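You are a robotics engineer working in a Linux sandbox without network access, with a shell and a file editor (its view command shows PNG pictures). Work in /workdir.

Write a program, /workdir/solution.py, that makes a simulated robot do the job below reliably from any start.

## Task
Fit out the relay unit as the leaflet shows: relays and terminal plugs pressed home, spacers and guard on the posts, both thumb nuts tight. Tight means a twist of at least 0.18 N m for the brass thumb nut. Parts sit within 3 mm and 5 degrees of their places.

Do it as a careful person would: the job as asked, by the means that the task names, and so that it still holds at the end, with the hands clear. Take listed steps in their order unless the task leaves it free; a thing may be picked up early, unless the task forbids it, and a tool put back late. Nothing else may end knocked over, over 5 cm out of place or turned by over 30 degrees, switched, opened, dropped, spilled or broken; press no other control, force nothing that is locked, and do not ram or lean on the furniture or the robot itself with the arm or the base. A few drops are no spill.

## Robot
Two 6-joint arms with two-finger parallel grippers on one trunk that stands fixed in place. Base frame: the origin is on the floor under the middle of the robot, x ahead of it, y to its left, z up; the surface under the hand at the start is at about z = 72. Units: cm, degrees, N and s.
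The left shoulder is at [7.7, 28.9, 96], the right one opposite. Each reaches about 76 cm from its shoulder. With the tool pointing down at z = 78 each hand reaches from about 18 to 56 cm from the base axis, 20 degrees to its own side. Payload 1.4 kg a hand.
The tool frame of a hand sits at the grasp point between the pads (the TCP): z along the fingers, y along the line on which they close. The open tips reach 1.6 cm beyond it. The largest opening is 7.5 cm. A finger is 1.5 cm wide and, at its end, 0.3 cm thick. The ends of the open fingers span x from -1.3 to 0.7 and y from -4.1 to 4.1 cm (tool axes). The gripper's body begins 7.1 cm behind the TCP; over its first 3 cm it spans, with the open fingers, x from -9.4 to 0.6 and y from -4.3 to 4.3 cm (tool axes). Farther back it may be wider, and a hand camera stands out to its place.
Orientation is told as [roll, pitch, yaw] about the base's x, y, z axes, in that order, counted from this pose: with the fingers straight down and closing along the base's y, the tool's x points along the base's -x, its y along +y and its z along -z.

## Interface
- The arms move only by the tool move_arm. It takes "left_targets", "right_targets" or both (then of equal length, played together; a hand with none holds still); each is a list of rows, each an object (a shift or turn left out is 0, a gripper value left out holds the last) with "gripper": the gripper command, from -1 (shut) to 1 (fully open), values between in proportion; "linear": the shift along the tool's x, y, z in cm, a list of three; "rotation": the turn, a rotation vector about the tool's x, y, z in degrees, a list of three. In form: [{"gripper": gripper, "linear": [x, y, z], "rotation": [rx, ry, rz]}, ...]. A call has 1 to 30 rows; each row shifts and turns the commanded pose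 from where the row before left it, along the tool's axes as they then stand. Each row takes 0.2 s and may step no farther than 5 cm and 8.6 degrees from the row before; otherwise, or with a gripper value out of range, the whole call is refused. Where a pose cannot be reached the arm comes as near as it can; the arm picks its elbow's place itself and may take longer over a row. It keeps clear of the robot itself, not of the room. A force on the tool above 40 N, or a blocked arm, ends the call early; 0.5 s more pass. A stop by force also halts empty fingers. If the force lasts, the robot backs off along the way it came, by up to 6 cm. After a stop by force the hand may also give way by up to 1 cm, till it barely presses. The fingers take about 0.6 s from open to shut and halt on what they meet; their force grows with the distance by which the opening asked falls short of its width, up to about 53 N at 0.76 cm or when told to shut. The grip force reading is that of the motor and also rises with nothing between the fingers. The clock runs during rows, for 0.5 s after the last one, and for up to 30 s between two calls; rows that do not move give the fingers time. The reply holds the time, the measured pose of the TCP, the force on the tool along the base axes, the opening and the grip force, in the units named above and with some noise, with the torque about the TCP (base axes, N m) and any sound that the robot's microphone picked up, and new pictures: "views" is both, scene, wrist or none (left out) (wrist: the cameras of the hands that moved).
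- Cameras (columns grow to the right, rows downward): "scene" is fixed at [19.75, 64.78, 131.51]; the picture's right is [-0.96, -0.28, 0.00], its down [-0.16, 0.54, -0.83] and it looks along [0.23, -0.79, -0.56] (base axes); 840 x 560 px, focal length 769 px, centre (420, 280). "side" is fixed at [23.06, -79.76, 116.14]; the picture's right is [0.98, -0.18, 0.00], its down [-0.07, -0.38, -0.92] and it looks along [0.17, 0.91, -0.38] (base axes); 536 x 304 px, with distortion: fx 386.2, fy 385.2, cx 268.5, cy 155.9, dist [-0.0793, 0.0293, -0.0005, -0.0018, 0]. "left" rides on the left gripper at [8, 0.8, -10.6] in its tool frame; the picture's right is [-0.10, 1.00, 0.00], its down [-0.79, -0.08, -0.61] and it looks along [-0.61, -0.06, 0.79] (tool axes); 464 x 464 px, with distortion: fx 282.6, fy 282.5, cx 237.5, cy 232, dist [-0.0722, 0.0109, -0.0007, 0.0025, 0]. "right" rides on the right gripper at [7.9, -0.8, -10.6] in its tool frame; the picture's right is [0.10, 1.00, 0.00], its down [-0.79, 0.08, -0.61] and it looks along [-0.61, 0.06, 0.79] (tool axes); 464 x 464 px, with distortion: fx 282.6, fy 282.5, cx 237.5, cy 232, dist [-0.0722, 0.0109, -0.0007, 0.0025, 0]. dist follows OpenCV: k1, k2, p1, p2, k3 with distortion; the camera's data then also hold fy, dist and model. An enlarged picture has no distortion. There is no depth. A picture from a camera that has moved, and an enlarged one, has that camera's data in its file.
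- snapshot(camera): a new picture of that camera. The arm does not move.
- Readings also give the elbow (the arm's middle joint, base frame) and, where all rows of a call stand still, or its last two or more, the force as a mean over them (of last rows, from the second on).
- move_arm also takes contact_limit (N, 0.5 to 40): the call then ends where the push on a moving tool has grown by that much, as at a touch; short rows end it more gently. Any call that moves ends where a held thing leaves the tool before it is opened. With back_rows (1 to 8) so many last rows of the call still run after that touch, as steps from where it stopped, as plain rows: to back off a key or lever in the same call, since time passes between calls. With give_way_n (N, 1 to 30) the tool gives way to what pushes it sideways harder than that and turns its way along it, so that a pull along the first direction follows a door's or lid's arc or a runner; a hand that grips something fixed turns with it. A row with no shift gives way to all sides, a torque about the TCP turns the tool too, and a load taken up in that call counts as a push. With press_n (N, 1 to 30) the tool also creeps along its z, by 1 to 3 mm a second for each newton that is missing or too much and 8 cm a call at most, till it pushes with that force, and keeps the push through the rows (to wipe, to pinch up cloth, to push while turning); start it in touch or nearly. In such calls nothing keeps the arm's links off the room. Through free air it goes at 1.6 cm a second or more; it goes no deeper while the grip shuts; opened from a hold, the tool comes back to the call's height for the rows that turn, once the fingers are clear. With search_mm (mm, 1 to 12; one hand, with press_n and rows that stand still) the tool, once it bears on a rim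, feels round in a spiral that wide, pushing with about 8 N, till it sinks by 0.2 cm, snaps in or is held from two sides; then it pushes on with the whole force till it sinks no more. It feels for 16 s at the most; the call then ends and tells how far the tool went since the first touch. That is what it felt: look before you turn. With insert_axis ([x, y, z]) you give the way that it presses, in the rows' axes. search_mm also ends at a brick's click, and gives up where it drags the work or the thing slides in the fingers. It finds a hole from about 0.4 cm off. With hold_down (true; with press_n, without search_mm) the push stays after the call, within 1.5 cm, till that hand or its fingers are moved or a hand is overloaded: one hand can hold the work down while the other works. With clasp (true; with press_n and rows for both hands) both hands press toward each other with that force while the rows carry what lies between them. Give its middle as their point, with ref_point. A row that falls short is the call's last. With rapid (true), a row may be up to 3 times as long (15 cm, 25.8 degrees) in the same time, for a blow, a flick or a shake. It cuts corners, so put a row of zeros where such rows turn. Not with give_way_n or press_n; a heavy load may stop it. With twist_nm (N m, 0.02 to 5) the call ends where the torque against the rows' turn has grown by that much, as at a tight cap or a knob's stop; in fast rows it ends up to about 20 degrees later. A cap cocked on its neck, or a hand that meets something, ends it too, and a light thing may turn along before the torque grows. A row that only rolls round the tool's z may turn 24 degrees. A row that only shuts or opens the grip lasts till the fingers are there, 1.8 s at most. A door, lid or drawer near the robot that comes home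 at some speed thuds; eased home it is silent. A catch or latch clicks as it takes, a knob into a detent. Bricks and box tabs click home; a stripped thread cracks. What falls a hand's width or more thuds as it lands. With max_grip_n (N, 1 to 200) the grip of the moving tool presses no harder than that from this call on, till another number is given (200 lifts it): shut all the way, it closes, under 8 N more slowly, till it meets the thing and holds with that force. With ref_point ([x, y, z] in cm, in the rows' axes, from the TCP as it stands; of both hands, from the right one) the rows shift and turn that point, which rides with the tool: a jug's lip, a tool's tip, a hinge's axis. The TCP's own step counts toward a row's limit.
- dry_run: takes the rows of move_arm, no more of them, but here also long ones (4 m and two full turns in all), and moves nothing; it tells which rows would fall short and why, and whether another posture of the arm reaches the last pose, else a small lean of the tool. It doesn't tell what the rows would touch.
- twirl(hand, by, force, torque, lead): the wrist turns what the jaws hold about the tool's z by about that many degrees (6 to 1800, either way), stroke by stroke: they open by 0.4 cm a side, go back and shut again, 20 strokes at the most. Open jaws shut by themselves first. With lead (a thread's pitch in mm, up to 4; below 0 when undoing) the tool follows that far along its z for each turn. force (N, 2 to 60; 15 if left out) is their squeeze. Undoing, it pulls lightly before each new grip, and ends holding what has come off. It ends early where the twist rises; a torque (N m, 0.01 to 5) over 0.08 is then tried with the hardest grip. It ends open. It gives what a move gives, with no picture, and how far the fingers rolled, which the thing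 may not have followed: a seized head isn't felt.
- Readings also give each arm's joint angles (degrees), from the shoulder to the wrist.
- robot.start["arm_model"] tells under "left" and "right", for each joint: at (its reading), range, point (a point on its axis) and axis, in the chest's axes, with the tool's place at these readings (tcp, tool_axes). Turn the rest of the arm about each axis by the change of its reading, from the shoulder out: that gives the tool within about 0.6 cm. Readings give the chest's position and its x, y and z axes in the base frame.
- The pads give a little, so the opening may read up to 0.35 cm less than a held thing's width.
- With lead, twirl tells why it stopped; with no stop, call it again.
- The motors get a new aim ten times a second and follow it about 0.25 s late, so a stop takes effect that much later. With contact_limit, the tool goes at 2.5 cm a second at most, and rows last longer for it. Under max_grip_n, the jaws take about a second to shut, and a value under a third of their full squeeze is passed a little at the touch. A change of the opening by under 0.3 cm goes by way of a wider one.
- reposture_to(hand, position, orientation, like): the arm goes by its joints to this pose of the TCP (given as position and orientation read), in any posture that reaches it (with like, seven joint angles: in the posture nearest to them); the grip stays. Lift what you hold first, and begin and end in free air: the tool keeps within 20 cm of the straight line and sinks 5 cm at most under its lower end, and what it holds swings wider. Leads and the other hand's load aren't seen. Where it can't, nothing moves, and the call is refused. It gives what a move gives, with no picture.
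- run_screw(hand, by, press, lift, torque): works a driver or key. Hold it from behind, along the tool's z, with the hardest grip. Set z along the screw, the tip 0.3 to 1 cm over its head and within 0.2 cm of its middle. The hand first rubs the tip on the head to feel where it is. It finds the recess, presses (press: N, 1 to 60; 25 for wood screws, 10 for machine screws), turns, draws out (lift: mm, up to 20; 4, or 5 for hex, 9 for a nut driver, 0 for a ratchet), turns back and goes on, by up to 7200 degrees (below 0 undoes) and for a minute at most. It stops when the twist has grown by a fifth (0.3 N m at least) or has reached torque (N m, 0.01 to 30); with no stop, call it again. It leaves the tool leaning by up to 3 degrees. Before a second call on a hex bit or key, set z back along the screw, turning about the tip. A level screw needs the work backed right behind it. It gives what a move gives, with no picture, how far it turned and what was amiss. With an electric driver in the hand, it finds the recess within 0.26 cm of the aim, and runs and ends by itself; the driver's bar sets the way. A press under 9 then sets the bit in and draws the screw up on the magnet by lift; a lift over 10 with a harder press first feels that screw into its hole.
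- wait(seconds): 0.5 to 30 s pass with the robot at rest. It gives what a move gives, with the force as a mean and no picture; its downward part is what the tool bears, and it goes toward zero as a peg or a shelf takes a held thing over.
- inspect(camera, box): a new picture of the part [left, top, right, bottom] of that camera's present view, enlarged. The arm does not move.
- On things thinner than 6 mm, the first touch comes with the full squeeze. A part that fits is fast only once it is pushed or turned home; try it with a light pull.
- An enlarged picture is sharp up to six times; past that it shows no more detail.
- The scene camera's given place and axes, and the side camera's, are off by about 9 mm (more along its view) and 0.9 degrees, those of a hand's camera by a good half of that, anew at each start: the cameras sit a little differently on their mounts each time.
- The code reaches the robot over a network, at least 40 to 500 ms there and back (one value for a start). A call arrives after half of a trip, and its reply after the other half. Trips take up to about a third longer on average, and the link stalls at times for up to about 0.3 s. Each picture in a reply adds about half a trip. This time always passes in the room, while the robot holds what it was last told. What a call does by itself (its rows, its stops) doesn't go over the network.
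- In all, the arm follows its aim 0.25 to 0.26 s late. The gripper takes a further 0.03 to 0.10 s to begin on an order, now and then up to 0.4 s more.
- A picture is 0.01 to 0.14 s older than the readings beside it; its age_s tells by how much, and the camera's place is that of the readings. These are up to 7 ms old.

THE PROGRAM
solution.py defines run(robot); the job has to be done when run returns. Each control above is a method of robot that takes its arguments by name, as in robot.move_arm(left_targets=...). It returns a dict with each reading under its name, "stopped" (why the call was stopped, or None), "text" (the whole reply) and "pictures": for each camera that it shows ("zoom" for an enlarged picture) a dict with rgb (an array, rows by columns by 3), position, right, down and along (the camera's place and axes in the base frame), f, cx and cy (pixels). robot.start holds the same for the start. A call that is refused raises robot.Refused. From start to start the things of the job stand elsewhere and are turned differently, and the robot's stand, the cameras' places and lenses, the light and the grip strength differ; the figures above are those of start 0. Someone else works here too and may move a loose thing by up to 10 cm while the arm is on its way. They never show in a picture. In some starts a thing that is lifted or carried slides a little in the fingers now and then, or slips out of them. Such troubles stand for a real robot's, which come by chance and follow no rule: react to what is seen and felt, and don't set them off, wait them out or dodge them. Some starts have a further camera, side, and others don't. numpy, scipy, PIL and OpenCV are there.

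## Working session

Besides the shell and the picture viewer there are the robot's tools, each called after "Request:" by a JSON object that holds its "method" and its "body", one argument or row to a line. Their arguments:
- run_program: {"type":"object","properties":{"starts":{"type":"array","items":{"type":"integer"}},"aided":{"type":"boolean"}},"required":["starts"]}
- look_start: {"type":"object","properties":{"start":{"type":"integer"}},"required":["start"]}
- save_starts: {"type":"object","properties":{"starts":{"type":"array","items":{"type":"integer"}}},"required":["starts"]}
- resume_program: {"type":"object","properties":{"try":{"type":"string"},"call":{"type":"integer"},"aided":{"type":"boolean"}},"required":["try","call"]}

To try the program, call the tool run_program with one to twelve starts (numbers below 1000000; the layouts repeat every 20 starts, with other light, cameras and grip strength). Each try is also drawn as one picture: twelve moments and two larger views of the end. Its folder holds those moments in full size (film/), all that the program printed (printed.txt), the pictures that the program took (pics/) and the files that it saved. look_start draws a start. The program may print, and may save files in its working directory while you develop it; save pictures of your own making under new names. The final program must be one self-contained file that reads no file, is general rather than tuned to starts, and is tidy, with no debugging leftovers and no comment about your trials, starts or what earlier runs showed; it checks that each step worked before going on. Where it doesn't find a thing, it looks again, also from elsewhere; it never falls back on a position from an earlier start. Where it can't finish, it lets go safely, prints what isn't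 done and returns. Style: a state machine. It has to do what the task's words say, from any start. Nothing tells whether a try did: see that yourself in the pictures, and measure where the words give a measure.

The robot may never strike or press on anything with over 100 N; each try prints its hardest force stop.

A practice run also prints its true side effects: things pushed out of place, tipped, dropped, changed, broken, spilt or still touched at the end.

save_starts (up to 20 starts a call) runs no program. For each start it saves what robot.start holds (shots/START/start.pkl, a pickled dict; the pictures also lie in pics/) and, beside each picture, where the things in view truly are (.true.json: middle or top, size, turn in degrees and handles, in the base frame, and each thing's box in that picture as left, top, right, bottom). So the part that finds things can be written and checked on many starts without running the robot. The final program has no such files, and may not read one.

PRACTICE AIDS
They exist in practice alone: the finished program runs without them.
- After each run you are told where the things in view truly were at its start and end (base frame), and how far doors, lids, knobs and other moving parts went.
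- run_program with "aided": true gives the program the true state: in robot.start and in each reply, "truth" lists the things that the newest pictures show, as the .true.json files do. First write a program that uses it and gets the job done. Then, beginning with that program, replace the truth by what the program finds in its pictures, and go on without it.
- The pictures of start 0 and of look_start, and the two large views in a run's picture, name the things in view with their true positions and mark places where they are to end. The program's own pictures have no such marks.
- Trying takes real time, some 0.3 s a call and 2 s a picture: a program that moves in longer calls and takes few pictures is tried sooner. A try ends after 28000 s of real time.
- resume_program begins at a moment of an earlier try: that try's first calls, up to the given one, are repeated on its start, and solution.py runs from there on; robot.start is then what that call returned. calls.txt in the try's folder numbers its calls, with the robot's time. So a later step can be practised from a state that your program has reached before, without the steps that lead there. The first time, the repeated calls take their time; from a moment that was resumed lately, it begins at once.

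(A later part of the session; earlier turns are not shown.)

```bash
cd /workdir && cat src/e_arm.py src/f_space.py src/g0_kinds.py
```

```text
# ---------------------------------------------------------------------- arms

class Setback(Exception):
    """A step did not work out; the job goes on from a fresh look."""


class Arm:
    """One arm with its gripper and camera. Poses are true poses in the work frame."""

    FRICTION = np.array([0.12, 0.3, 0.08, 0.08, 0.15, 0.12])
    PLAY = np.array([0.5, 1.0, 1.0, 0.9, 0.6, 0.6])
    OPEN = 7.5

    def __init__(self, robot, side):
        self.robot, self.side, self.sign = robot, side, 1 if side == 'left' else -1
        self.kinematics = Kinematics(robot.start, side)
        self.note(robot.start)
        self.goal, self.lead = self.q, np.zeros(6)
        picture = robot.start['pictures'][side]
        axes = Rotation.from_matrix(np.array([picture['right'], picture['down'], picture['along']]).T)
        mount = inverse(self.kinematics.tool(self.q)) @ pose(axes.as_matrix(), picture['position'])
        self.calibration = Calibration(self.kinematics, mount)
        self.lens = View(picture, np.eye(4), None)
        self.grey = np.median(log_colour(picture['rgb'][400:460, 150:310]), axis=(0, 1))

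    def note(self, reply):
        self.reply = reply
        R = Rotation.from_euler('xyz', reply[self.side + '_orientation'], degrees=True).as_matrix()
        self.q = self.kinematics.joints(pose(R @ POINTING_DOWN, reply[self.side + '_position']))
        self.width = reply[self.side + '_gripper_width']

    @property
    def tool(self):
        return self.calibration.tool(self.q)

    def reach(self, T):
        """Degrees to spare on the joint that is nearest to its limit at these poses."""
        return self.kinematics.room(self.calibration.joints(T) - (0, 0, 12, 0, 0, 0))

    def send(self, rows, **options):
        self.heard = ''
        for first in range(0, len(rows), 30):
            self.note(self.robot.move_arm(**{self.side + '_targets': rows[first:first + 30]}, **options))
            self.heard += ' '.join(line for line in self.reply['text'].splitlines() if line.startswith('heard'))
            if self.reply['stopped'] or 'out of reach' in self.reply['text']:
                self.goal, self.lead = self.q, np.zeros(6)
                return False
        return True

    def follow(self, path, opening=None, touching=False, **options):
        """Goes through joint readings, a row each, aiming ahead of every joint by its friction."""
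        aim, rows = self.kinematics.tool(self.goal + self.lead), []
        for q in path:
            step, self.goal = q - self.goal, q
            self.lead = self.lead + np.minimum(1, abs(step) / 0.15) * (np.sign(step) * self.FRICTION - self.lead)
            move = untwist(inverse(aim) @ self.kinematics.tool(q + self.lead))
            aim = aim @ twist(move)
            rows.append({'linear': move[:3].tolist(), 'rotation': move[3:].tolist()})
        if opening is not None:
            rows[0]['gripper'] = self.grip_command(opening)
        arrived = self.send(rows, **options)
        if not touching:
            self.goal = np.clip(self.goal, self.q - self.PLAY, self.q + self.PLAY)
        return arrived

    def joint_way(self, start, end, pace=2.6):
        """Joint readings, a row apart, straight through joint space."""
        poses = self.kinematics.tool(np.linspace(start, end, 21))
        distance, angle = gap(poses[:-1], poses[1:])
        count = int(20 * max(distance.max() / pace, angle.max() / 7)) + 1
        return np.linspace(start, end, count + 1)[1:]

    def move(self, T, pace=1.0, **options):
        """Goes straight to a pose, easing into it."""
        start = self.calibration.tool(self.goal)
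        distance, angle = gap(start, T)
        count = int(max(distance / pace, angle / 5)) + 3
        share = np.interp(np.arange(1, count + 1), (0, count - 2, count - 1, count), (0, count - 2, count - 1.45, count - 1.25))
        path = start @ twist(np.outer(share / share[-1], untwist(inverse(start) @ T)))
        return self.follow(self.calibration.joints(path), **options)

    def grip_command(self, opening):
        return float(np.clip(2 * opening / self.OPEN - 1, -1, 1))

    def grip(self, opening, **options):
        self.send([{'gripper': self.grip_command(opening)}], **options)

    def look(self, point=None, radius=None):
        """A picture of the camera's whole view, or of the ball with this radius round a point."""
        camera, size = self.calibration.camera(self.q), self.lens.size
        box = [0, 0, *size]
        if point is not None:
            X = apply(inverse(camera), point)
            half = int(np.clip(self.lens.f * radius * norm(X) / max(X[2], 1) ** 2, size.min() / 12, size.min() / 2))
            u = self.lens.project(X) - self.lens.c
            u = self.lens.c + u / (1 + 0.065 * (u @ u) / self.lens.f ** 2)
            u = np.clip(u, half, size - half).astype(int)
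            box = [*(u - half), *(u + half)]
        picture = self.robot.inspect(camera=self.side, box=[int(edge) for edge in box])['pictures']['zoom']
        view = View(picture, camera, self.grey)
        view.obstruct(finger_shape(self.width), self.tool)
        return view

    def find_mount(self, views):
        """Measures the camera's place on the hand from the outline of the open fingers."""
        mean = np.minimum([view.rgb for view in views], 2 * np.exp(self.grey)).mean(0).astype(np.uint8)
        view = View({'rgb': mean, 'f': views[0].f, 'cx': views[0].c[0] + 0.5, 'cy': views[0].c[1] + 0.5},
                    self.calibration.mount, self.grey)
        fingers = finger_shape(self.width)
        fingers.solids = []
        twists = spread(np.eye(4), view.T[:3, 3], view.T[:3, :3], (0.4, 0.4, 0.8), [0.5] * 3)
        starts = twist(np.random.default_rng(0).normal(size=(24, 6)) @ twists.T)
        fit = max((Fit(fingers, [view], start, np.eye(4), twists, (20, 12, 7, 4, 3)) for start in starts),
                  key=lambda fit: fit.support)
        if fit.support > 0.7:
            self.calibration.fix_mount(inverse(fit.T) @ view.T)
        return fit.support > 0.7


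# ---------------------------------------------------------------- free space

def hand_balls():
    """Balls that fill the hand, as centres in the tool frame, radii, and the side each moves to as it opens."""
    levels = np.array([1.55, 1.15, 0.7, 0.2, -0.4, -1.1, -2.0, -3.0, -4.1, -5.2, -6.5])
    backs = np.interp(-levels, (-1.6, 3.5, 4.6, 5.2), (-0.55, -5.3, -7.0, -9.5))
    outers = np.interp(-levels, (-1.6, 1.1, 4.5, 5.3), (0.27, 0.76, 2.15, 2.4))
    balls = []
    for z, back, outer in zip(levels, backs, outers):
        spacing = np.interp(-z, (-1.6, 1.0, 5.0), (0.4, 0.6, 1.3))
        for x in np.linspace(back, 0.58, int((0.58 - back) / spacing) + 2):
            for y in np.linspace(0, outer, int(outer / spacing + 1.4)) if z < 0.5 else (outer - 0.05,):
                balls += [(x, side * y, z, np.interp(-z, (-1.0, 2.0, 5.0), (0.03, 0.15, 0.45)), side) for side in (-1, 1)]
    balls += [(x, y, -7.3, 1.0, 0) for x in np.linspace(-9, 0, 6) for y in np.linspace(-4, 4, 6)]
    balls += [(x, y, -12.4, 1.6 if x > 7 else 0.8, 0) for x in (2, 4, 6, 8.2) for y in (-1.2, 1.2)]
    balls += [(x, y, z, 1.0, 0) for x, y, _ in circle(-4.4, 0, 0, 3, 8) for z in (-11, -15)]
    balls = np.array(balls)
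    return balls[:, :3], balls[:, 3], balls[:, 4]


HAND_CENTRES, HAND_RADII, HAND_SIDES = hand_balls()


def hand_points(opening):
    return HAND_CENTRES + np.outer(HAND_SIDES, EY) * opening / 2


def box_corners(x0, x1, y0, y1, z0, z1):
    return np.r_[rectangle(x0, x1, y0, y1, z0), rectangle(x0, x1, y0, y1, z1)]


class Space:
    """Distances to whatever stands on the table, and to the leaflet."""

    CELL = 0.15
    LOW = np.array([-27.0, -39.0, TABLE_Z])
    SIZE = np.array([320, 480, 84])

    def __init__(self, solids, leaflet):
        self.from_work = inverse(leaflet)
        levels = np.zeros(self.SIZE[:2], np.uint8)
        for corners in sorted(solids, key=lambda corners: corners[:, 2].max()):
            cells = (corners - self.LOW) / self.CELL
            outline = cv2.convexHull(np.round(cells[:, 1::-1] * 16).astype(np.int32))
            cv2.fillConvexPoly(levels, outline, round(max(cells[:, 2].max(), 0)), shift=4)
        self.heights = levels * self.CELL + TABLE_Z
        self.squares = np.full(np.roll(self.SIZE, 1), 255, np.uint8)
        done = 0
        for top in np.unique(levels):
            flat = cv2.distanceTransform((levels < top).astype(np.uint8), cv2.DIST_L2, 5)
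            flat = np.minimum(np.maximum(flat - 0.3, 0) ** 2, 255).astype(np.uint8)
            for z in range(done, min(int(top) + 16, self.SIZE[2])):
                cv2.min(self.squares[z], cv2.add(flat, max(z - int(top), 0) ** 2), self.squares[z])
            done = int(top) + 1

    def cells(self, points):
        return np.moveaxis(np.clip((points - self.LOW) / self.CELL + 0.5, 0, self.SIZE - 1).astype(int), -1, 0)

    def ground(self, points):
        x, y, _ = self.cells(points)
        return self.heights[x, y]

    def from_leaflet(self, points):
        x, y, z = np.moveaxis(apply(self.from_work, points), -1, 0)
        run, _, rise = unit(LEAFLET_TOP)
        return np.maximum(np.maximum(run * z - rise * x, abs(y) - LEAFLET_WIDTH / 2), z - LEAFLET_TOP[2]) - 0.4

    def distance(self, points):
        x, y, z = self.cells(points)
        squares = self.squares[z, x, y]
        return np.minimum(np.where(squares == 255, 9, np.sqrt(squares.astype(np.float32)) * self.CELL),
                          self.from_leaflet(points))

    def clearance(self, arm, tools, opening, every=1):
        """The least gap between the hand and anything else, for each tool pose."""
        points = apply(tools, hand_points(opening)[::every])
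        trunk = np.maximum(points[..., 0] + arm.calibration.origin[0] - 18.5, abs(points[..., 1]) - 45)
        _, joints, axes = arm.kinematics.chain(arm.calibration.joints(tools))
        motor = joints[..., 4, :] + 7 * axes[..., 4, :] - arm.calibration.origin
        return np.minimum((np.minimum(self.distance(points), trunk) - HAND_RADII[::every]).min(-1),
                          self.from_leaflet(motor) - 3.5)


# ------------------------------------------------------------ kinds of parts

PINCH = np.array([-0.2, 0.0, 0.9])


class Kind:
    """A kind of part: its looks, its seats on the unit, the ways to hold it and the ways it can lie.

    A part is let down onto its seat; it first meets the unit when it is still `entry` above it.
    """

    def __init__(self, name, shape, colour, seats, entry, axes, heights, rests, yaws=(0,)):
        self.name, self.shape, self.colour, self.entry, self.yaws = name, shape, colour, entry, np.array(yaws, float)
        self.seats = [shift(*seat) for seat in seats]
        self.hull = shape.corners[ConvexHull(shape.corners).vertices]
        self.rests = pose(np.array(rests))
        self.rests[:, 2, 3] = -apply(self.rests, self.hull)[..., 2].min(1)
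        self.grasps, self.widths, self.grasp_costs = self.list_grasps(axes, heights)

    def list_grasps(self, axes, heights):
        """Tool poses in the part's frame that close along one of the axes, from all directions round it."""
        grasps, widths, costs = [], [], []
        for axis in axes:
            along = rotation(np.outer(np.arange(0, 360, 10), axis)) @ (EX if abs(axis[2]) > 0.5 else EZ)
            R = np.stack([np.cross(axis, along), axis + 0 * along, along], -1)
            for rank, height in enumerate(heights):
                centre = self.shape.centre if abs(axis[2]) > 0.5 else EZ * height
                for back in (0, 0.3, 0.6):
                    grasps.append(pose(R, centre - R @ (PINCH + EZ * back)))
                    widths += [np.ptp(self.hull @ axis)] * len(R)
                    costs += [0.15 * rank + 2 * back ** 2] * len(R)
        return np.concatenate(grasps), np.array(widths), np.array(costs)


class Part:
    """One part: where it was last seen, and the seat it is on once it is fitted."""

    def __init__(self, kind, T):
        self.kind, self.T, self.seat = kind, T, None

    @property
    def centre(self):
        return apply(self.T, self.kind.shape.centre)


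def list_kinds():
    """The kinds in the order in which the leaflet fits them."""
    faces = [np.eye(3), rotation(EY * 90), rotation(EY * -90), rotation(EX * 90), rotation(EX * -90), rotation(EX * 180)]
    flat, radial = [EX, -EX, EY, -EY], list(rotation(np.outer(np.arange(0, 360, 30), EZ)) @ EY)
    any_yaw = np.arange(0, 360, 15)

    def on_posts(z):
        return [(POST_X, y, z) for y in POST_YS]

    kinds = [Kind('relay', relay_shape(), 'yellow', [(SOCKET_X, y, SOCKET_Z) for y in SOCKET_YS], 0.7, flat, (2.5, 2.0), faces)]
    kinds += [Kind(colour + ' plug', plug_shape(colour), colour, [(HEADER_X, y, 0)], HEADER_Z, flat + [EZ, -EZ], (1.2,), faces)
              for colour, (y, _) in HEADERS.items()]
    return kinds + [
        Kind('spacer', ring_shape(0.7, SPACER_HEIGHT, 24, 'pale', 'pale'), 'pale', on_posts(0), POST_Z, radial,
             (3.9, 1.0), faces[:2], any_yaw),
        Kind('guard', guard_shape(), 'metal', [(POST_X, 0, SPACER_HEIGHT)], POST_Z - SPACER_HEIGHT, flat[:2],
             (-0.1,), faces[:1], (0, 180)),
        Kind('nut', ring_shape(1.3, NUT_HEIGHT, 12, 'tarnish', 'brass'), 'brass', on_posts(SPACER_HEIGHT + GUARD_THICKNESS),
             POST_Z - SPACER_HEIGHT - GUARD_THICKNESS, radial, (0.75,), faces[:2], any_yaw)]
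```

```bash
cd /workdir && cat src/g1_bench.py src/h_plan.py src/i_hands.py
```

```text
# ----------------------------------------------------------------- the bench

class Bench:
    """The arms and what is known of the things on the table."""

    POSTS = [box_corners(POST_X - 0.3, POST_X + 0.3, y - 0.3, y + 0.3, 0, POST_Z) for y in POST_YS]
    PEGS = [box_corners(0.7, 1.3, y - 0.3, y + 0.3, BOARD_Z, 1.5) for y in (11.45, 16.45)]
    GUARD_RESTS = [box_corners(-14.8, -7.8, y - 0.45, y + 0.45, BOARD_Z, 0.15) for y in (-13.5, -20.5)]

    def __init__(self, robot):
        self.robot = robot
        self.arms = [Arm(robot, 'right'), Arm(robot, 'left')]
        self.fixture = fixture_shape()
        self.leaflet = shift(7, -3, TABLE_Z)
        self.parts = []
        self.active = None

    def space(self, without=None):
        solids = [corners for corners, _ in self.fixture.solids] + self.POSTS + self.PEGS + self.GUARD_RESTS
        solids += [apply(part.T, part.kind.hull) for part in self.parts if part is not without and part.T is not None]
        return Space(solids, self.leaflet)

    # -- moving about

    def park(self, arm):
        rest = arm.kinematics.joints(tool_pose((27, 43 * arm.sign, 100), -arm.sign * 5))
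        if abs(arm.q - rest).max() > 3:
            self.travel(arm, arm.calibration.tool(rest), arm.OPEN)
        if self.active is arm:
            self.active = None

    def use(self, arm):
        """Only one arm is over the table at a time."""
        if self.active not in (arm, None):
            self.park(self.active)
        self.active = arm

    def travel(self, arm, goal, opening=None, load=None, space=None):
        """Takes the tool to a pose in free air, over everything on the way. A load is given as points in the tool frame."""
        space = space or self.space()
        start, end = arm.goal, arm.calibration.joints(goal)
        best = None
        for lift in (0, 3, 6, 10, 15, 22):
            raised = [np.clip(q + np.array([0, lift, 0, lift, 0, 0]), arm.kinematics.low, arm.kinematics.high - 2)
                      for q in (start, end)]
            stops = [start] + raised * (lift > 0) + [end]
            path = np.concatenate([arm.joint_way(a, b, 1.0) for a, b in zip(stops, stops[1:])])
            tools = arm.calibration.tool(path)
            room = space.clearance(arm, tools, max(arm.width, opening or 0))
            if load is not None:
                room = np.minimum(room, space.distance(apply(tools, load)).min(-1))
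            away = np.minimum(*(norm(tools[:, :3, 3] - T[:3, 3]) for T in (arm.tool, goal)))
            margin = (room - np.minimum(0.1 + 0.25 * away, 2.0)).min()
            if best is None or margin > best[0] + 0.05:
                best = margin, stops
            if margin > 0:
                break
        path = np.concatenate([arm.joint_way(a, b) for a, b in zip(best[1], best[1][1:])])
        path = np.r_[path[:-1], np.linspace(np.r_[[start], path][-2], end, 4)[1:]]
        if not arm.follow(path, opening):
            raise Setback('the %s arm was held up on its way' % arm.side)

    def viewpoint(self, arm, point, distance, yaw=None, lean=0.0, space=None):
        """A reachable tool pose that has the point in the clear part of the picture, and how far it is off the wish."""
        space = space or self.space()
        outward = point + arm.calibration.origin - arm.kinematics.base
        bearing = np.arctan2(outward[1], outward[0]) / RAD
        wished = bearing / 2 if yaw is None else yaw
        yaws, leans, far = (a.ravel() for a in np.meshgrid(bearing + np.arange(-105, 106, 15.0), np.arange(-20, 46, 5.0),
                                                           distance * np.array([1, 0.85, 1.2])))
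        tools = pose(rotation(np.outer(yaws, EZ)) @ rotation(np.outer(leans, -EY)) @ POINTING_DOWN)
        sight = apply(arm.calibration.mount, np.outer(far, unit((0, -0.27, 1))))
        tools[:, :3, 3] = point - (tools[:, :3, :3] @ sight[..., None])[..., 0]
        cost = abs((yaws - wished + 180) % 360 - 180) / 30 + abs(leans - lean) / 10 + abs(far / distance - 1) * 6
        order = np.argsort(cost)
        order = order[arm.reach(tools[order]) > 4][:150]
        if len(order):
            order = order[space.clearance(arm, tools[order], arm.OPEN, 3) > 1.8]
        return (tools[order[0]], cost[order[0]]) if len(order) else (None, np.inf)

    # -- finding the unit

    def sight_unit(self, arm, view, start=None):
        """Fits the unit in a picture and improves the arm's calibration with it."""
        twists = arm.calibration.doubt(arm.q)
        if start is None:
            fit = refit(self.fixture, [view], np.eye(4), twists)
        else:
            fit = Fit(self.fixture, [view], start, np.eye(4), twists, (12, 8, 5, 3, 2.5))
        if fit.support < 0.45 or fit.match < 0.4 or fit.seen < 60:
            return None
        view.T = inverse(fit.T) @ view.T
        arm.calibration.add(arm.q, view.T, fit.information)
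        return fit

    def search_unit(self, arm, view):
        """Finds the unit in a picture without knowing where it stands."""
        grid = pose(p=[(x, y, 0) for x in np.arange(-15, 16, 1.5) for y in np.arange(-18, 19, 1.5)])
        starts = grid[np.argsort(-colour_match(self.fixture, [view], grid, 500)[0])[:4]]
        twists = [spread(T, view.T[:3, 3], np.eye(3), (1.5, 1.5, 1.0), (2.5, 2.5, 3)) for T in starts]
        poses, merits = anneal(self.fixture, [view], starts, twists, 9, 90, 600)
        return self.sight_unit(arm, view, poses[merits.argmax()])

    def calibrate(self, arm):
        """Looks at the unit from above and from close by. Returns the pictures from above."""
        self.use(arm)
        for x, y, z, yaw in ((39, 10, 95, -15), (34, 0, 98, -20), (42, 20, 92, -45), (34, 20, 98, 0)):
            arm.follow(arm.joint_way(arm.goal, arm.kinematics.joints(tool_pose((x, y * arm.sign, z), yaw * arm.sign))), arm.OPEN)
            view = arm.look()
            if self.search_unit(arm, view):
                break
        else:
            return None
        views = [view]
        for x, y, distance, yaw, lean in ((-11, 6, 32, -20, -5), (-9, 17, 32, 0, -5), (3, 15, 30, -10, 5), (0, 0, 22, -60, 10),
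                                          (0, 0, 19, 0, 30), (0, 0, 22, 30, 20)):
            tool, _ = self.viewpoint(arm, np.array([x, y * arm.sign, 0.0]), distance, yaw * arm.sign, lean)
            if tool is not None:
                self.travel(arm, tool)
                views.append(arm.look())
                self.sight_unit(arm, views[-1])
        return views if arm.find_mount(views) else None


# ------------------------------------------------------------------ planning

class Planner:
    """Chooses the arm and the grasp for a part, and the put-downs that turn it till it can be fitted."""

    GAP = 0.9
    LIFT = 3.0
    PUT_DOWN = 4.0

    def __init__(self, bench, part, seats):
        self.bench, self.part, self.kind = bench, part, part.kind
        self.space = bench.space(part)
        self.seats = np.concatenate([seat @ turn(EZ, self.kind.yaws) for seat in seats])
        self.stations = self.values = None

    def cost(self, arm, poses, grasps, widths, lift=LIFT, seating=False):
        """How awkward it is to hold the part at each pose with each grasp."""
        down = -np.einsum('pj,gj->pg', poses[:, 2, :3], grasps[:, :3, 2])
        level = abs(np.einsum('pj,gj->pg', poses[:, 2, :3], grasps[:, :3, 1]))
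        p, g = np.nonzero((down > 0.45) & (level < 0.7))
        tools = poses[p] @ grasps[g]
        room = np.minimum(arm.reach(tools), arm.reach(shift(z=lift) @ tools))
        room[(tools[:, 1, 3] + arm.calibration.origin[1]) * arm.sign < -17] = 0
        p, g, tools, room = (a[room > 2.5] for a in (p, g, tools, room))
        clear = np.zeros(len(p))
        for width in np.unique(widths[g].round(1)):
            same = np.flatnonzero(widths[g].round(1) == width)
            for batch in np.array_split(same, len(same) // 500 + 1):
                clear[batch] = np.minimum(*(self.space.clearance(arm, tools[batch], width + gap) for gap in (0, self.GAP)))
        lean = np.arcsin(tools[:, 2, 0]) / RAD
        costs = np.full(down.shape, np.inf)
        costs[p, g] = np.where(clear < 0.1, np.inf, 8 / room + 0.05 / (clear ** 2 + 0.01) + 3 * level[p, g] ** 2
                               + (((lean + 25) / 22) ** 2 if seating else ((lean + 10) / 40) ** 2))
        return costs

    def seat_cost(self, arm, grasps, widths):
        return self.cost(arm, self.seats, grasps, widths, self.kind.entry + 1.5, True)

    def spots(self):
        """The clearest places on the board within each arm's easy reach."""
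        x0, x1, y0, y1 = BOARD
        grid = np.array([(x, y, BOARD_Z) for x in np.arange(x0 + 3, x1 - 3, 1.0) for y in np.arange(y0 + 3, y1 - 3, 1.0)])
        rings = np.concatenate([circle(0, 0, 0, r, 8 * r) for r in range(1, 8)])
        around = grid[:, None] + rings
        above_board = self.space.ground(around) - BOARD_Z
        distance = np.broadcast_to(norm(rings), above_board.shape)
        free = np.where(above_board > 0.25, distance, 8).min(1)
        reaches = [abs(norm((grid + arm.calibration.origin - arm.kinematics.base)[:, :2]) - 40) for arm in self.bench.arms]
        merits = [free - 0.15 * reach for reach in reaches + [np.maximum(*reaches)]]
        return np.unique([grid[np.where(free > 2.5, merit, merit - 20).argmax()] for merit in merits], axis=0)

    def explore(self):
        """Finds, for every way to put the part down, the cost of fitting it from there."""
        kind, arms = self.kind, self.bench.arms
        lying = np.concatenate([turn(EZ, yaw) @ kind.rests for yaw in range(0, 360, 30)])
        lying[:, :2, 3] -= (lying @ np.r_[kind.shape.centre, 1])[:, :2]
        self.stations = np.concatenate([pose(p=spot) @ lying for spot in self.spots()])
        self.holding = np.hstack([self.cost(arm, self.stations, kind.grasps, kind.widths) for arm in arms])
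        self.values = np.full(len(self.stations), np.inf)
        for _ in range(3):
            self.values = (self.holding + self.onward()).min(1) + self.PUT_DOWN

    def onward(self):
        """For each arm's grasps, the cost of the rest of the way."""
        if self.values is None:
            return self.direct + np.tile(self.kind.grasp_costs, 2)
        return np.minimum(self.direct, (self.holding + self.values[:, None]).min(0)) + np.tile(self.kind.grasp_costs, 2)

    def first_grasp(self):
        """The arm, the grasp and its width to pick the part up with; None where there is no way."""
        kind, arms = self.kind, self.bench.arms
        self.direct = np.hstack([self.seat_cost(arm, kind.grasps, kind.widths).min(0) for arm in arms])
        here = np.hstack([self.cost(arm, self.part.T[None], kind.grasps, kind.widths)[0] for arm in arms])
        if (here + self.onward()).min() > here.min() + self.direct.min() + self.PUT_DOWN + 2:
            self.explore()
        total = here + self.onward()
        side, g = divmod(total.argmin(), len(kind.grasps))
        self.total = total.min()
        return (arms[side], kind.grasps[g], kind.widths[g]) if np.isfinite(self.total) else None

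    def destination(self, arm, grasp, width):
        """Where to take the part in this grasp, and whether that is a seat."""
        grasps, widths = grasp[None], np.array([width])
        seating = self.seat_cost(arm, grasps, widths)[:, 0]
        if self.values is None and seating.min() > self.direct.min() + self.PUT_DOWN + 4:
            self.explore()
        if self.values is not None:
            parking = self.cost(arm, self.stations, grasps, widths)[:, 0] + self.values
            if parking.min() < seating.min():
                return self.stations[parking.argmin()], False
        return (self.seats[seating.argmin()], True) if np.isfinite(seating.min()) else (None, False)


# ------------------------------------------------------------ handling parts

class Hold:
    """One arm handling one part, from the grasp to the release."""

    SQUEEZE = 30

    def __init__(self, bench, arm, part, grasp, width):
        self.bench, self.arm, self.part, self.kind, self.grasp, self.width = bench, arm, part, part.kind, grasp, width
        self.space = bench.space(part)
        self.drift, self.trim = np.eye(4), np.zeros(3)

    @property
    def pose(self):
        """Where the held part is."""
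        return self.drift @ self.arm.tool @ inverse(self.grasp)

    def tool_for(self, T):
        return inverse(self.drift) @ T @ self.grasp

    def lower(self, T, heights, pace=0.25):
        """Comes down over T by stages, trimming the aim by what each stage was off."""
        for height in heights:
            wanted = shift(z=height) @ T
            self.arm.move(shift(*self.trim) @ self.tool_for(wanted), pace)
            miss = self.pose[:3, 3] - wanted[:3, 3]
            say('   lower %.2f' % height, miss, rotation_vector(self.pose @ inverse(wanted)), 'trim', self.trim)
            self.trim = np.clip(self.trim - 0.5 * miss, -0.3, 0.3)

    def above(self, tool, opening, least):
        """A pose over a tool pose at which the hand is well clear of everything."""
        poses = pose(p=np.outer(least + np.arange(0, 6, 0.5), EZ)) @ tool
        merit = np.minimum(self.space.clearance(self.arm, poses, opening), 0.8) + np.minimum(self.arm.reach(poses) - 2, 0)
        return poses[merit.argmax()]

    def look(self, point=None, radius=None):
        view = self.arm.look(point, radius)
        for other in self.bench.parts:
            if other is not self.part:
                view.obstruct(other.kind.shape, other.T)
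        return view

    def pick(self):
        arm, part, bench = self.arm, self.part, self.bench
        bench.use(arm)
        bench.travel(arm, self.above(part.T @ self.grasp, arm.OPEN, Planner.LIFT), arm.OPEN)
        view = self.look(part.centre, self.kind.shape.radius + 1)
        view.obstruct(bench.fixture, np.eye(4))
        fit = refit(self.kind.shape, [view], part.T, spread(part.T, part.centre, np.eye(3), (0.3, 0.3, 0.12), (1.5, 1.5, 5)))
        say('pick fit', untwist(inverse(part.T) @ fit.T), 'sup %.2f match %.2f' % (fit.support, fit.match), 'pic', view.n)
        part.T = fit.T
        goal = self.tool_for(part.T)
        arm.grip(self.width + Planner.GAP)
        depth = apply(part.T, self.kind.hull)[:, 2].max() - apply(goal, (0, 0, 1.6))[2]
        self.lower(part.T, (depth + 0.5, 0.35, 0))
        say('at grasp', untwist(inverse(goal) @ arm.tool))
        arm.grip(0, max_grip_n=self.SQUEEZE)
        say('closed', arm.width, self.width, arm.reply[arm.side + '_finger_force'])
        self.grasp = inverse(part.T) @ arm.tool
        inside = inverse(self.grasp)
        centre = apply(inside, self.kind.shape.centre)
        self.grasp = inverse(shift(y=-centre[1]) @ pose(p=centre) @ pose(swing(self.closing(inside), EY)) @ pose(p=-centre) @ inside)
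        arm.move(shift(z=Planner.LIFT) @ arm.tool, 0.8)
        self.check()

    def closing(self, inside):
        """The part's axis that the fingers close along, in the tool frame."""
        axes = self.kind.grasps[:, :3, 1] @ inside[:3, :3].T
        return axes[axes[:, 1].argmax()]

    def check(self):
        arm = self.arm
        centre = apply(arm.tool @ inverse(self.grasp), self.kind.shape.centre)
        view = self.look(centre, self.kind.shape.radius + 0.8)
        self.refit([view])

    def refit(self, views):
        tool = views[0].T @ inverse(self.arm.calibration.mount)
        T = tool @ inverse(self.grasp)
        twists = spread(T, apply(tool, PINCH), tool[:3, :3], (0.12, 0.06, 0.12), (0.7, 2.5, 0.7))
        fit = refit(self.kind.shape, views, T, twists)
        say('in hand', untwist(inverse(tool) @ fit.T @ self.grasp), 'sup %.2f match %.2f' % (fit.support, fit.match), 'pic', views[0].n)
        self.grasp = inverse(fit.T) @ tool
        return fit

    def carry(self, T):
        """Takes the part to a pose just clear of the work."""
        load = apply(inverse(self.grasp), self.kind.hull)
        self.bench.travel(self.arm, self.above(self.tool_for(T), self.width, 1.2), load=load, space=self.space)
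        self.trim = np.zeros(3)

    def measure(self, seat):
        """Sees where the unit and the held part are relative to the hand."""
        arm, bench = self.arm, self.bench
        centre = apply(arm.tool @ inverse(self.grasp), self.kind.shape.centre)
        views = [self.look(), self.look(centre - EZ * 0.6, self.kind.shape.radius + 1.2)]
        covers = [view.cover.copy() for view in views]
        for view in views:
            view.obstruct(self.kind.shape, arm.tool @ inverse(self.grasp))
        fit = Fit(bench.fixture, views, inverse(self.drift), np.eye(4), arm.calibration.doubt(arm.q) * 1.5, (10, 6, 4, 3, 2.5))
        self.drift = inverse(fit.T)
        say('unit', apply(self.drift, centre) - centre, rotation_vector(self.drift), 'sup %.2f seen %d' % (fit.support, fit.seen))
        for view, cover in zip(views, covers):
            view.T, view.cover = self.drift @ view.T, cover
            view.obstruct(bench.fixture, np.eye(4))
        self.refit(views[1:])
```

```bash
cd /workdir && cat dev/hook.py dev/truth.py dev/exp4.py dev/exp2.py dev/dv.py dev/build.py dev/show.py; ls runs; ls start0/pics; cat shots/0/pics/000_scene.true.json | head -80
```

```text
import pickle,time,zlib
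np.set_printoptions(precision=2,suppress=True,linewidth=220,formatter={'float':lambda x:f'{x:.2f}'})
LOG=open('log.pkl','ab');TXT=open('out.txt','a')
def say(*a): print(*a,file=TXT,flush=True)
def keep(**k): pickle.dump(k,LOG);LOG.flush()
_look=Arm.look;NPIC=[0]
def look(self,point=None,radius=None):
    v=_look(self,point,radius);v.n=NPIC[0];NPIC[0]+=1
    keep(kind='pic',n=v.n,side=self.side,png=cv2.imencode('.png',v.rgb)[1],f=v.f,c=v.c,T=v.T,grey=v.grey,q=self.q,tool=self.tool,width=self.width,point=point,truth=self.reply.get('truth'))
    return v
Arm.look=look
_sight=Bench.sight_unit
def sight(self,arm,view,start=None):
    T0=view.T;t=time.process_time();f=_sight(self,arm,view,start)
    if f is None: say('pic',view.n,'UNIT NOT SEEN')
    else:
        say('pic',view.n,arm.side,'unit',untwist(f.T),'sup %.2f match %.2f seen %d surprise %.1f'%(f.support,f.match,f.seen,f.surprise),'cpu %.2f'%(time.process_time()-t))
        keep(kind='unit',n=view.n,side=arm.side,q=arm.q,camera=view.T,information=f.information)
    return f
Bench.sight_unit=sight
_mount=Arm.find_mount
def mount_(self,views):
    m=self.calibration.mount;ok=_mount(self,views);say('mount',ok,untwist(inverse(m)@self.calibration.mount),'x',self.calibration.x[:18]);keep(kind='mount',side=self.side,nominal=m,mount=self.calibration.mount);return ok
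Arm.find_mount=mount_

def scene(b,arm,point,r=3.5,cam='scene'):
    p=SCENE[cam];T=pose(np.array([p['right'],p['down'],p['along']]).T,p['position'])
    X=apply(inverse(T),point+arm.calibration.origin);u=X[:2]/X[2]*p['f']+(p['cx'],p['cy']);h=r/X[2]*p['f']+18
    z=b.robot.inspect(camera=cam,box=[int(u[0]-h),int(u[1]-h),int(u[0]+h),int(u[1]+h)])['pictures']['zoom']
    keep(kind='scene',n=NPIC[0],png=cv2.imencode('.png',z['rgb'])[1]);say('scene pic',NPIC[0]);NPIC[0]+=1
import re,os
SCENE={}
def st(arm):
    t=' '.join(l for l in arm.reply['text'].split('\n') if not l.startswith(('left_','right_','chest','clock','truth')))
    t=re.sub(r"(left|right) joints allow[^]]*\]",'',t)
    return f"F {np.array(arm.reply[arm.side+'_ft_force'])} M {np.array(arm.reply[arm.side+'_torque'])} w {arm.width} "+t[:300]
class Counted:
    def __init__(s,robot,n=0): s.r=robot;s.n=n;s.start=robot.start;s.Refused=robot.Refused
    def __getattr__(s,k):
        if k.startswith('__') or k=='r': raise AttributeError(k)
        f=getattr(s.r,k)
        def g(**a):
            s.n+=1;return f(**a)
        return g
    def __getstate__(s): return {'n':s.n}
class Pk(pickle.Pickler):
    def reducer_override(s,o):
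        if isinstance(o,type) and o.__name__ in globals() and globals()[o.__name__] is o and o.__module__!='builtins' and not o.__module__.startswith('scipy'): return (eval,('__import__("builtins").SOL[%r]'%o.__name__,))
        return NotImplemented
import builtins;builtins.SOL=globals()
def checkpoint(robot,state,tag):
    with open(f'cp{robot.n}.pkl','wb') as f: Pk(f).dump((robot,state,SCENE,NPIC[0]))
    say('checkpoint',robot.n,tag)
def restore(robot,path):
    c,state,sc,n=pickle.load(open(path,'rb'));c.__init__(robot,c.n);SCENE.update(sc);NPIC[0]=n;return c,state
def begin(robot):
    keep(kind='start',start={k:v for k,v in robot.start.items() if k!='pictures'})
    SCENE.update({k:{a:x for a,x in p.items() if a!='rgb'} for k,p in robot.start['pictures'].items()});return Counted(robot)
def truth_things(n):
    import json,glob
    out={}
    for f in glob.glob(f'/workdir/shots/{n%20}/pics/*.true.json'):
        d=json.load(open(f))
        for t in [v for v in d.values() if isinstance(v,list) and v and isinstance(v[0],dict)][0]: out[t['name'],tuple(t['centre'])]=t
    return list(out.values())
KNAME={'yellow relay':'relay','orange terminal plug':'orange plug','green terminal plug':'green plug','blue terminal plug':'blue plug','white spacer':'spacer','relay guard':'guard','brass thumb nut':'nut'}
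def truth_parts(things,kinds):
    U=[t for t in things if t['name']=='relay unit'][0]['centre'];O=np.array([U[0],U[1],73.96]);K={k.name:k for k in kinds};out=[]
    for t in things:
        if t['name'] in KNAME:
            k=K[KNAME[t['name']]];R=rotation(EZ*(t['yaw']+90))@rotation(EY*t['tilt']);c=k.shape.centre if k.name!='guard' else np.array([0,0,-.25])
            p=Part(k,pose(R,np.array(t['centre'])-O-R@c));p.tilt=t['tilt'];out.append(p)
    lf=[t for t in things if 'leaflet' in t['name']][0]
    return O,out,pose(p=np.r_[np.array(lf['centre'][:2])-O[:2],TABLE_Z])@turn(EZ,lf['yaw']+90)@shift(x=-6.8)
def run(robot):
    n=int(os.getcwd().split('start')[-1]);robot=begin(robot)
    b=Bench(robot);kinds=list_kinds();O,b.parts,b.leaflet=truth_parts(truth_things(n),kinds)
    for arm in b.arms[::-1]: b.park(arm)
    for arm in b.arms: b.calibrate(arm)
    for k in kinds[4:]:
      for seat in k.seats:
        for p in [p for p in b.parts if p.kind is k and p.seat is None and p.tilt==0]:
            pl=Planner(b,p,[seat]);g=pl.first_grasp()
            if g and pl.destination(*g)[1]: break
        else: continue
        checkpoint(robot,(b,kinds),k.name)
        arm=g[0];S=pl.destination(*g)[0];say('\n====',k.name,arm.side,'width',g[2],'tool at seat',rotation_vector(S@g[1]@pose(POINTING_DOWN)))
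        h=Hold(b,arm,p,g[1],g[2]);h.pick();e=k.entry
        for attempt in range(3):
            h.carry(shift(z=e+0.5)@S);h.lower(S,[e+1.0]);h.measure(S);h.lower(S,[e+.7,e+.45]);h.measure(S);h.lower(S,[e+.25]);scene(b,arm,S[:3,3]+EZ*e)
            if k.name=='nut': checkpoint(robot,(b,kinds,h,S),'nut hover')
            for z in(e-.2,e-.6,e-1.0):
                arm.move(shift(*h.trim)@h.tool_for(shift(z=z)@S),0.1,touching=True);say('down %.2f'%z,untwist(inverse(S)@h.pose),st(arm))
            h.measure(S);d=untwist(inverse(S)@h.pose);say('seen',d);scene(b,arm,S[:3,3]+EZ*e)
            if k.name=='nut': return
            if d[2]<e-0.5: break
        for z in np.linspace(e-1,-0.4,4)[1:]:
            arm.move(shift(*h.trim)@h.tool_for(shift(z=z)@S),0.3,touching=True);say('down %.2f'%z,untwist(inverse(S)@h.pose),st(arm))
        arm.grip(h.width+0.9);arm.move(shift(z=5)@arm.tool);h.look(S[:3,3]+EZ,6)
        p.T=p.seat=S
def scene(b,arm,point,r=3.5):
    p=b.robot.start['pictures']['scene'];T=pose(np.array([p['right'],p['down'],p['along']]).T,p['position'])
    X=apply(inverse(T),point+arm.calibration.origin);u=X[:2]/X[2]*p['f']+(p['cx'],p['cy']);h=r/X[2]*p['f']+18
    z=b.robot.inspect(camera='scene',box=[int(u[0]-h*1.5),int(u[1]-h),int(u[0]+h*1.5),int(u[1]+h)])['pictures']['zoom']
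    keep(kind='scene',n=NPIC[0],png=cv2.imencode('.png',z['rgb'])[1]);say('scene pic',NPIC[0]);NPIC[0]+=1
def st(arm): return f"F {np.array(arm.reply[arm.side+'_ft_force'])} w {arm.width} | {arm.reply['stopped']} | "+' '.join(l for l in arm.reply['text'].split('\n') if not l.startswith(('left_','right_','chest','clock','truth')))[:400]
def run(robot):
    import os
    n=int(os.getcwd().split('start')[-1])
    keep(kind='start',start={k:v for k,v in robot.start.items() if k!='pictures'})
    b=Bench(robot);kinds=list_kinds();O,b.parts,b.leaflet=truth_parts(truth_things(n),kinds)
    for arm in b.arms[::-1]: b.park(arm)
    for arm in b.arms: b.calibrate(arm)
    for k in kinds[:4]:
      for seat in k.seats:
        for p in [p for p in b.parts if p.kind is k and p.seat is None and p.tilt==0]:
            pl=Planner(b,p,[seat]);g=pl.first_grasp()
            if g and pl.destination(*g)[1]: break
        else: continue
        arm=g[0];say('\n====',k.name,arm.side,'width',g[2],'tool at seat',rotation_vector(seat@g[1]@pose(POINTING_DOWN)))
        h=Hold(b,arm,p,g[1],g[2]);h.pick()
        hover=shift(z=k.entry+0.3)@seat;h.carry(hover)
        for it in range(3):
            h.measure(seat);e=untwist(inverse(hover)@h.pose);say('error',e)
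            if norm(e[:2])<0.04 and norm(e[3:])<1: break
            for j in range(5):
                arm.move(h.tool_for(hover));e=untwist(inverse(hover)@h.pose);say('   nudge',e)
                if norm(e[:2])<0.035: break
        scene(b,arm,seat[:3,3])
        for z in(k.entry-0.1,k.entry-0.4,0,-0.3,-0.7):
            arm.move(h.tool_for(shift(z=z)@seat),0.15);say('down',z,untwist(inverse(seat)@h.pose),st(arm))
        h.measure(seat);say('seen',untwist(inverse(seat)@h.pose));scene(b,arm,seat[:3,3])
        axis=(arm.kinematics.tool(arm.q)[:3,:3].T@-EZ).tolist()
        arm.send([{}]*5,press_n=20,insert_axis=axis,search_mm=2);say('press',untwist(inverse(seat)@h.pose),st(arm))
        h.measure(seat);say('seen',untwist(inverse(seat)@h.pose));scene(b,arm,seat[:3,3])
        arm.grip(h.width+0.9);arm.move(shift(z=5)@arm.tool);h.look(seat[:3,3]+EZ,3.5)
        p.T=p.seat=seat
from core import *
import pickle,time,json,glob
np.set_printoptions(precision=2,suppress=True,linewidth=220,formatter={'float':lambda x:f'{x:.2f}'})
def draw(shape,view,T,im=None,col=(0,0,255),k=1):
    if im is None: im=cv2.resize(view.rgb[:,:,::-1],None,fx=k,fy=k,interpolation=cv2.INTER_CUBIC)
    f=Fit.__new__(Fit);f.T=T;p=f.pair(shape,view,2)
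    if p:
        for u in (view.pixels(apply(T,p[0]))+0.5)*k: cv2.rectangle(im,(int(u[0]),int(u[1])),(int(u[0])+1,int(u[1])+1),col,-1)
    return im
def sheet(ims,cols,size,out='/workdir/view/a.png',labels=None):
    ims=[cv2.resize(i,(size,int(size*i.shape[0]/i.shape[1])),interpolation=cv2.INTER_AREA) for i in ims]
    for i,l in zip(ims,labels or []):
        for n,t in enumerate(str(l).split('\n')): cv2.putText(i,t,(2,12+13*n),0,0.42,(0,0,0),3);cv2.putText(i,t,(2,12+13*n),0,0.42,(255,255,255),1)
    h=max(i.shape[0] for i in ims);ims=[np.pad(i,((0,h-i.shape[0]),(0,0),(0,0))) for i in ims]
    while len(ims)%cols: ims.append(ims[0]*0)
    cv2.imwrite(out,np.vstack([np.hstack(ims[i:i+cols]) for i in range(0,len(ims),cols)]))
def camera_pose(p): return pose(Rotation.from_matrix(np.array([p['right'],p['down'],p['along']]).T).as_matrix(),p['position'])
def read_pose(r,side): return pose(Rotation.from_euler('xyz',r[side+'_orientation'],degrees=True).as_matrix()@POINTING_DOWN,r[side+'_position'])
def load(run):
    out=[]
    with open(f'{run}/log.pkl','rb') as f:
        while True:
            try: out.append(pickle.load(f))
            except EOFError: return out
def view_of(l,T=None):
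    v=View(dict(rgb=cv2.imdecode(l['png'],1),f=l['f'],cx=l['c'][0]+.5,cy=l['c'][1]+.5),l['T'] if T is None else T,l['grey']);v.n=l['n'];return v
import glob,sys,os
os.chdir('/workdir')
src=''.join(open(f).read() for f in sorted(glob.glob('src/*.py')))
open('dev/core.py','w').write(src)
if len(sys.argv)>1:
    open('solution.py','w').write(src+''.join('\n\n'+open(f).read() for f in sys.argv[1:] if f!='final'))
from dv import *
import sys
run=glob.glob('../runs/'+sys.argv[1])[0];want=[]
for a in sys.argv[2].split(','):
    want+=list(range(int(a.split('-')[0]),int(a.split('-')[-1])+1))
P={l['n']:l for l in load(run) if 'png' in l};want=[n for n in want if n in P]
cols=int(sys.argv[3]) if len(sys.argv)>3 else min(4,len(want));size=int(sys.argv[4]) if len(sys.argv)>4 else 400
sheet([cv2.imdecode(P[n]['png'],1)[:,:,::-1].copy() for n in want],cols,size,labels=want)
002_start0
003_start0
004_start19
005_start10
005_start7
006_start19
006_start7
007_start19
008_start19
009_start6
010_start100
010_start101
010_start103
010_start104
010_start105
010_start107
010_start108
010_start109
010_start110
010_start111
010_start112
010_start114
011_start0
011_start2
012_start19
012_start2
013_start13
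013_start2
000_left.json
000_left.png
000_right.json
000_right.png
000_scene.json
000_scene.png
000_side.json
000_side.png
{"time_s": 0.0, "things": [{"name": "white spacer", "centre": [57.4, 17.8, 74.4], "size": [1.4, 1.4, 4.9], "yaw": -32.0, "tilt": 0, "foot_top_z": [72.0, 76.9], "box": [175, 407, 197, 452]}, {"name": "white spacer", "centre": [28.9, 3.9, 72.6], "size": [1.4, 1.4, 4.9], "yaw": 88.0, "tilt": 90, "foot_top_z": [71.7, 73.6], "box": [469, 396, 517, 419]}, {"name": "relay guard", "centre": [37.5, -17.3, 74.6], "size": [16.0, 3.8, 1.1], "yaw": -89.0, "tilt": 0, "foot_top_z": [74.1, 75.2], "box": [433, 240, 489, 310]}, {"name": "yellow relay", "centre": [38.8, 10.5, 75.0], "size": [2.1, 2.7, 4.2], "yaw": 74.0, "tilt": 0, "foot_top_z": [72.9, 77.1], "box": [368, 390, 402, 435]}, {"name": "yellow relay", "centre": [40.6, 21.3, 74.1], "size": [2.1, 2.7, 4.2], "yaw": 103.0, "tilt": 0, "foot_top_z": [72.0, 76.2], "box": [312, 473, 347, 517]}, {"name": "yellow relay", "centre": [50.0, -17.7, 75.0], "size": [2.1, 2.7, 4.2], "yaw": -121.0, "tilt": 0, "foot_top_z": [72.9, 77.1], "box": [360, 236, 385, 272]}, {"name": "orange terminal plug", "centre": [30.2, -22.0, 73.0], "size": [2.1, 1.5, 2.0], "yaw": 13.0, "tilt": 0, "foot_top_z": [72.0, 74.0], "box": [515, 265, 532, 284]}, {"name": "green terminal plug", "centre": [52.2, -28.4, 73.0], "size": [2.9, 1.5, 2.0], "yaw": -61.0, "tilt": 0, "foot_top_z": [72.0, 74.0], "box": [376, 222, 390, 238]}, {"name": "blue terminal plug", "centre": [31.9, -10.1, 73.9], "size": [3.8, 1.5, 2.0], "yaw": 63.0, "tilt": 0, "foot_top_z": [72.9, 74.9], "box": [477, 302, 508, 333]}, {"name": "brass thumb nut", "centre": [35.6, 3.4, 73.5], "size": [2.6, 2.6, 1.3], "yaw": -18.0, "tilt": 0, "foot_top_z": [72.9, 74.2], "box": [422, 373, 446, 396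]}, {"name": "brass thumb nut", "centre": [43.0, -22.4, 73.5], "size": [2.6, 2.6, 1.3], "yaw": 68.0, "tilt": 0, "foot_top_z": [72.9, 74.2], "box": [423, 253, 432, 261]}, {"name": "relay unit", "centre": [48.7, -0.3, 76.7], "size": [17.0, 10.6, 7.7], "yaw": -90.0, "tilt": 0, "foot_top_z": [72.9, 80.6], "box": [261, 259, 399, 403]}, {"name": "relay unit leaflet", "centre": [66.9, -2.8, 86.5], "size": [42.0, 13.6, 29.0], "yaw": -90.0, "tilt": 0, "foot_top_z": [72.0, 101.0], "box": [3, 33, 321, 443]}]}
```

View /workdir/start0/pics/000_scene.png

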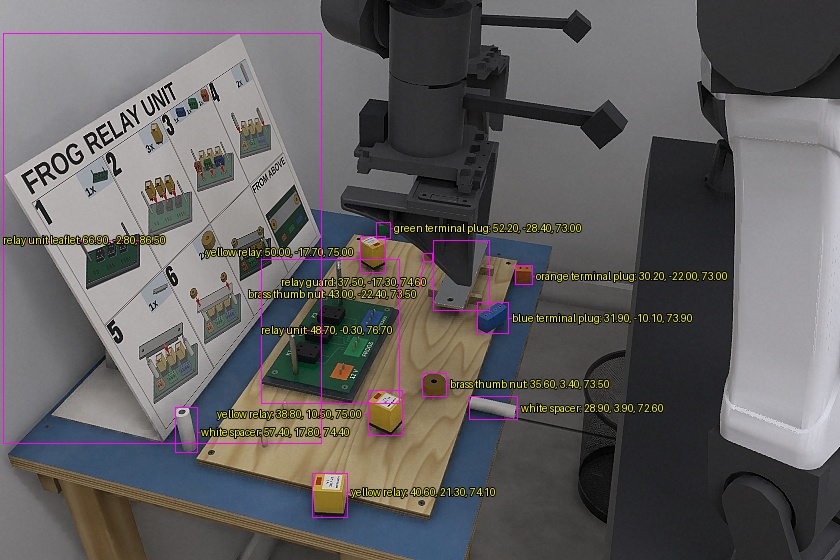

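```bash
cd /workdir && cat dev/t16.py; cat runs/013_start2/out.txt | tail -42; tail -12 runs/013_start2/calls.txt; ls runs/013_start2
```

```text
from dv import *
exec(open('truth.py').read())
import sys
kinds=list_kinds();print([len(k.grasps) for k in kinds])
class R: pass
def lean(T): return -np.arcsin(T[2,0])/RAD
def yaw(T): return np.arctan2(-T[0,1],T[1,1])/RAD
for n in map(int,sys.argv[1:]):
    r=R();r.start=pickle.load(open(f'../shots/{n}/start.pkl','rb'));b=Bench(r);O,b.parts,b.leaflet=truth_parts(truth_things(n),kinds)
    for a in b.arms: a.calibration.origin=O
    print('layout',n)
    for k in kinds:
        for seat in k.seats:
            p=[p for p in b.parts if p.kind is k and p.seat is None][0];t=time.time();s=f'{k.name} {p.centre} tilt {p.tilt}:'
            for it in range(4):
                pl=Planner(b,p,[seat]);g=pl.first_grasp()
                if g is None: s+=' NONE';break
                T,fin=pl.destination(*g);A,B=p.T@g[1],T@g[1];s+=f' | {pl.total:.1f} {g[0].side[0]} w{g[2]:.1f} ({yaw(A):.0f},{lean(A):.0f})->({yaw(B):.0f},{lean(B):.0f})';p.T=T
                if fin: break
                s+=f' at {T[:2,3]}'
            p.T=p.seat=seat;print(s,'%.1fs'%(time.time()-t))
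   lower 7.05 [0.04 0.01 -0.07] [0.03 -0.27 0.07] trim [0.14 0.05 0.03]
unit [-0.04 0.03 0.01] [0.25 -0.22 0.05] sup 0.86 seen 1223
in hand [-0.00 -0.00 -0.00 -0.01 0.09 0.01] sup 0.78 match 0.54 pic 46
   lower 6.85 [-0.01 -0.09 0.09] [-0.10 -0.19 -0.05] trim [0.12 0.04 0.06]
scene pic 47
down 6.40 [-0.19 -0.05 6.39 -0.09 -0.02 0.15] F [-3.80 2.60 0.00] M [0.02 0.04 0.03] w 1.33 
down 6.00 [-0.13 0.02 6.07 0.19 -0.10 0.15] F [0.60 -0.30 1.50] M [0.02 0.02 0.01] w 1.33 
down 5.60 [-0.18 -0.05 5.65 0.10 -0.11 0.11] F [-1.40 0.30 0.60] M [0.00 -0.01 0.02] w 1.33 
unit [0.03 0.05 0.04] [0.27 -0.25 0.08] sup 0.85 seen 1139
in hand [0.01 0.00 -0.01 -0.02 -0.10 0.02] sup 0.78 match 0.57 pic 49
seen [-0.20 0.02 5.69 0.15 -0.20 0.12]
scene pic 50
down 3.60 [-0.09 0.03 3.79 0.16 -0.20 0.02] F [-1.30 0.50 1.10] M [0.02 0.03 -0.01] w 1.33 
down 1.60 [-0.15 0.07 2.21 0.27 -0.31 0.16] F [0.00 0.10 1.30] M [0.05 0.11 0.03] w 1.33 
down -0.40 [-0.09 0.03 0.30 0.20 -0.42 0.12] F [5.00 -2.60 2.10] M [-0.06 0.10 -0.01] w 1.33 
checkpoint 127 nut

==== nut right width 2.6 tool at seat [1.31 -9.94 14.96]
pick fit [0.23 -0.44 0.00 -0.22 0.04 0.20] sup 0.54 match 0.55 pic 52
   lower 1.19 [0.01 -0.10 0.07] [-0.18 -0.06 -0.02] trim [0.00 0.00 0.00]
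   lower 0.35 [0.01 -0.05 0.13] [-0.26 -0.26 -0.08] trim [-0.01 0.05 -0.03]
   lower 0.00 [0.11 0.02 -0.11] [-0.16 -0.25 -0.08] trim [-0.01 0.08 -0.10]
at grasp [0.02 0.11 0.11 -0.19 -0.21 0.12]
closed 2.52 2.6 27.0
in hand [0.09 0.01 0.02 0.26 -0.08 -0.14] sup 0.56 match 0.58 pic 53
   lower 2.40 [-0.01 -0.09 -0.18] [0.07 -0.12 0.31] trim [0.00 0.00 0.00]
unit [0.00 -0.10 -0.04] [-0.01 0.07 -0.02] sup 0.94 seen 873
in hand [0.01 0.00 -0.02 0.18 0.25 -0.04] sup 0.66 match 0.77 pic 55
   lower 2.10 [-0.01 -0.06 0.11] [0.14 0.01 0.45] trim [0.01 0.05 0.09]
   lower 1.85 [0.16 0.03 0.07] [0.29 -0.27 0.47] trim [0.01 0.08 0.03]
unit [0.02 -0.09 -0.03] [-0.05 0.04 -0.05] sup 0.95 seen 870
in hand [0.01 -0.00 -0.01 0.01 0.07 0.01] sup 0.66 match 0.78 pic 57
   lower 1.65 [0.11 0.07 0.13] [0.23 -0.23 0.43] trim [-0.07 0.07 0.00]
scene pic 58
checkpoint 147 nut hover
down 1.20 [-0.05 -0.01 1.20 -0.07 0.18 0.41] F [-0.20 -1.50 0.50] M [-0.03 0.01 0.02] w 2.52 
down 0.80 [0.02 -0.01 0.77 -0.08 0.09 0.41] F [-2.70 -1.30 -0.20] M [0.03 0.03 -0.01] w 2.52 
down 0.40 [0.03 -0.01 0.66 -0.06 0.29 0.42] F [-0.60 0.00 1.80] M [0.01 0.01 0.02] w 2.52 
unit [0.04 -0.10 -0.04] [-0.05 0.06 0.01] sup 0.95 seen 873
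in hand [-0.00 -0.00 -0.01 -0.09 0.54 -0.02] sup 0.66 match 0.78 pic 60
seen [0.04 0.01 0.66 -0.15 -0.27 0.51]
scene pic 61
142 224.6 s move_arm
143 226.1 s move_arm
144 226.2 s inspect
145 226.5 s inspect
146 228.2 s move_arm
147 228.3 s inspect
148 230.8 s move_arm
149 232.7 s move_arm
150 234.5 s move_arm
151 234.7 s inspect
152 235.0 s inspect
153 235.4 s inspect
calls.txt
cp127.pkl
cp147.pkl
cp31.pkl
cp63.pkl
film
film.png
log.pkl
out.txt
pics
printed.txt
solution.py
```

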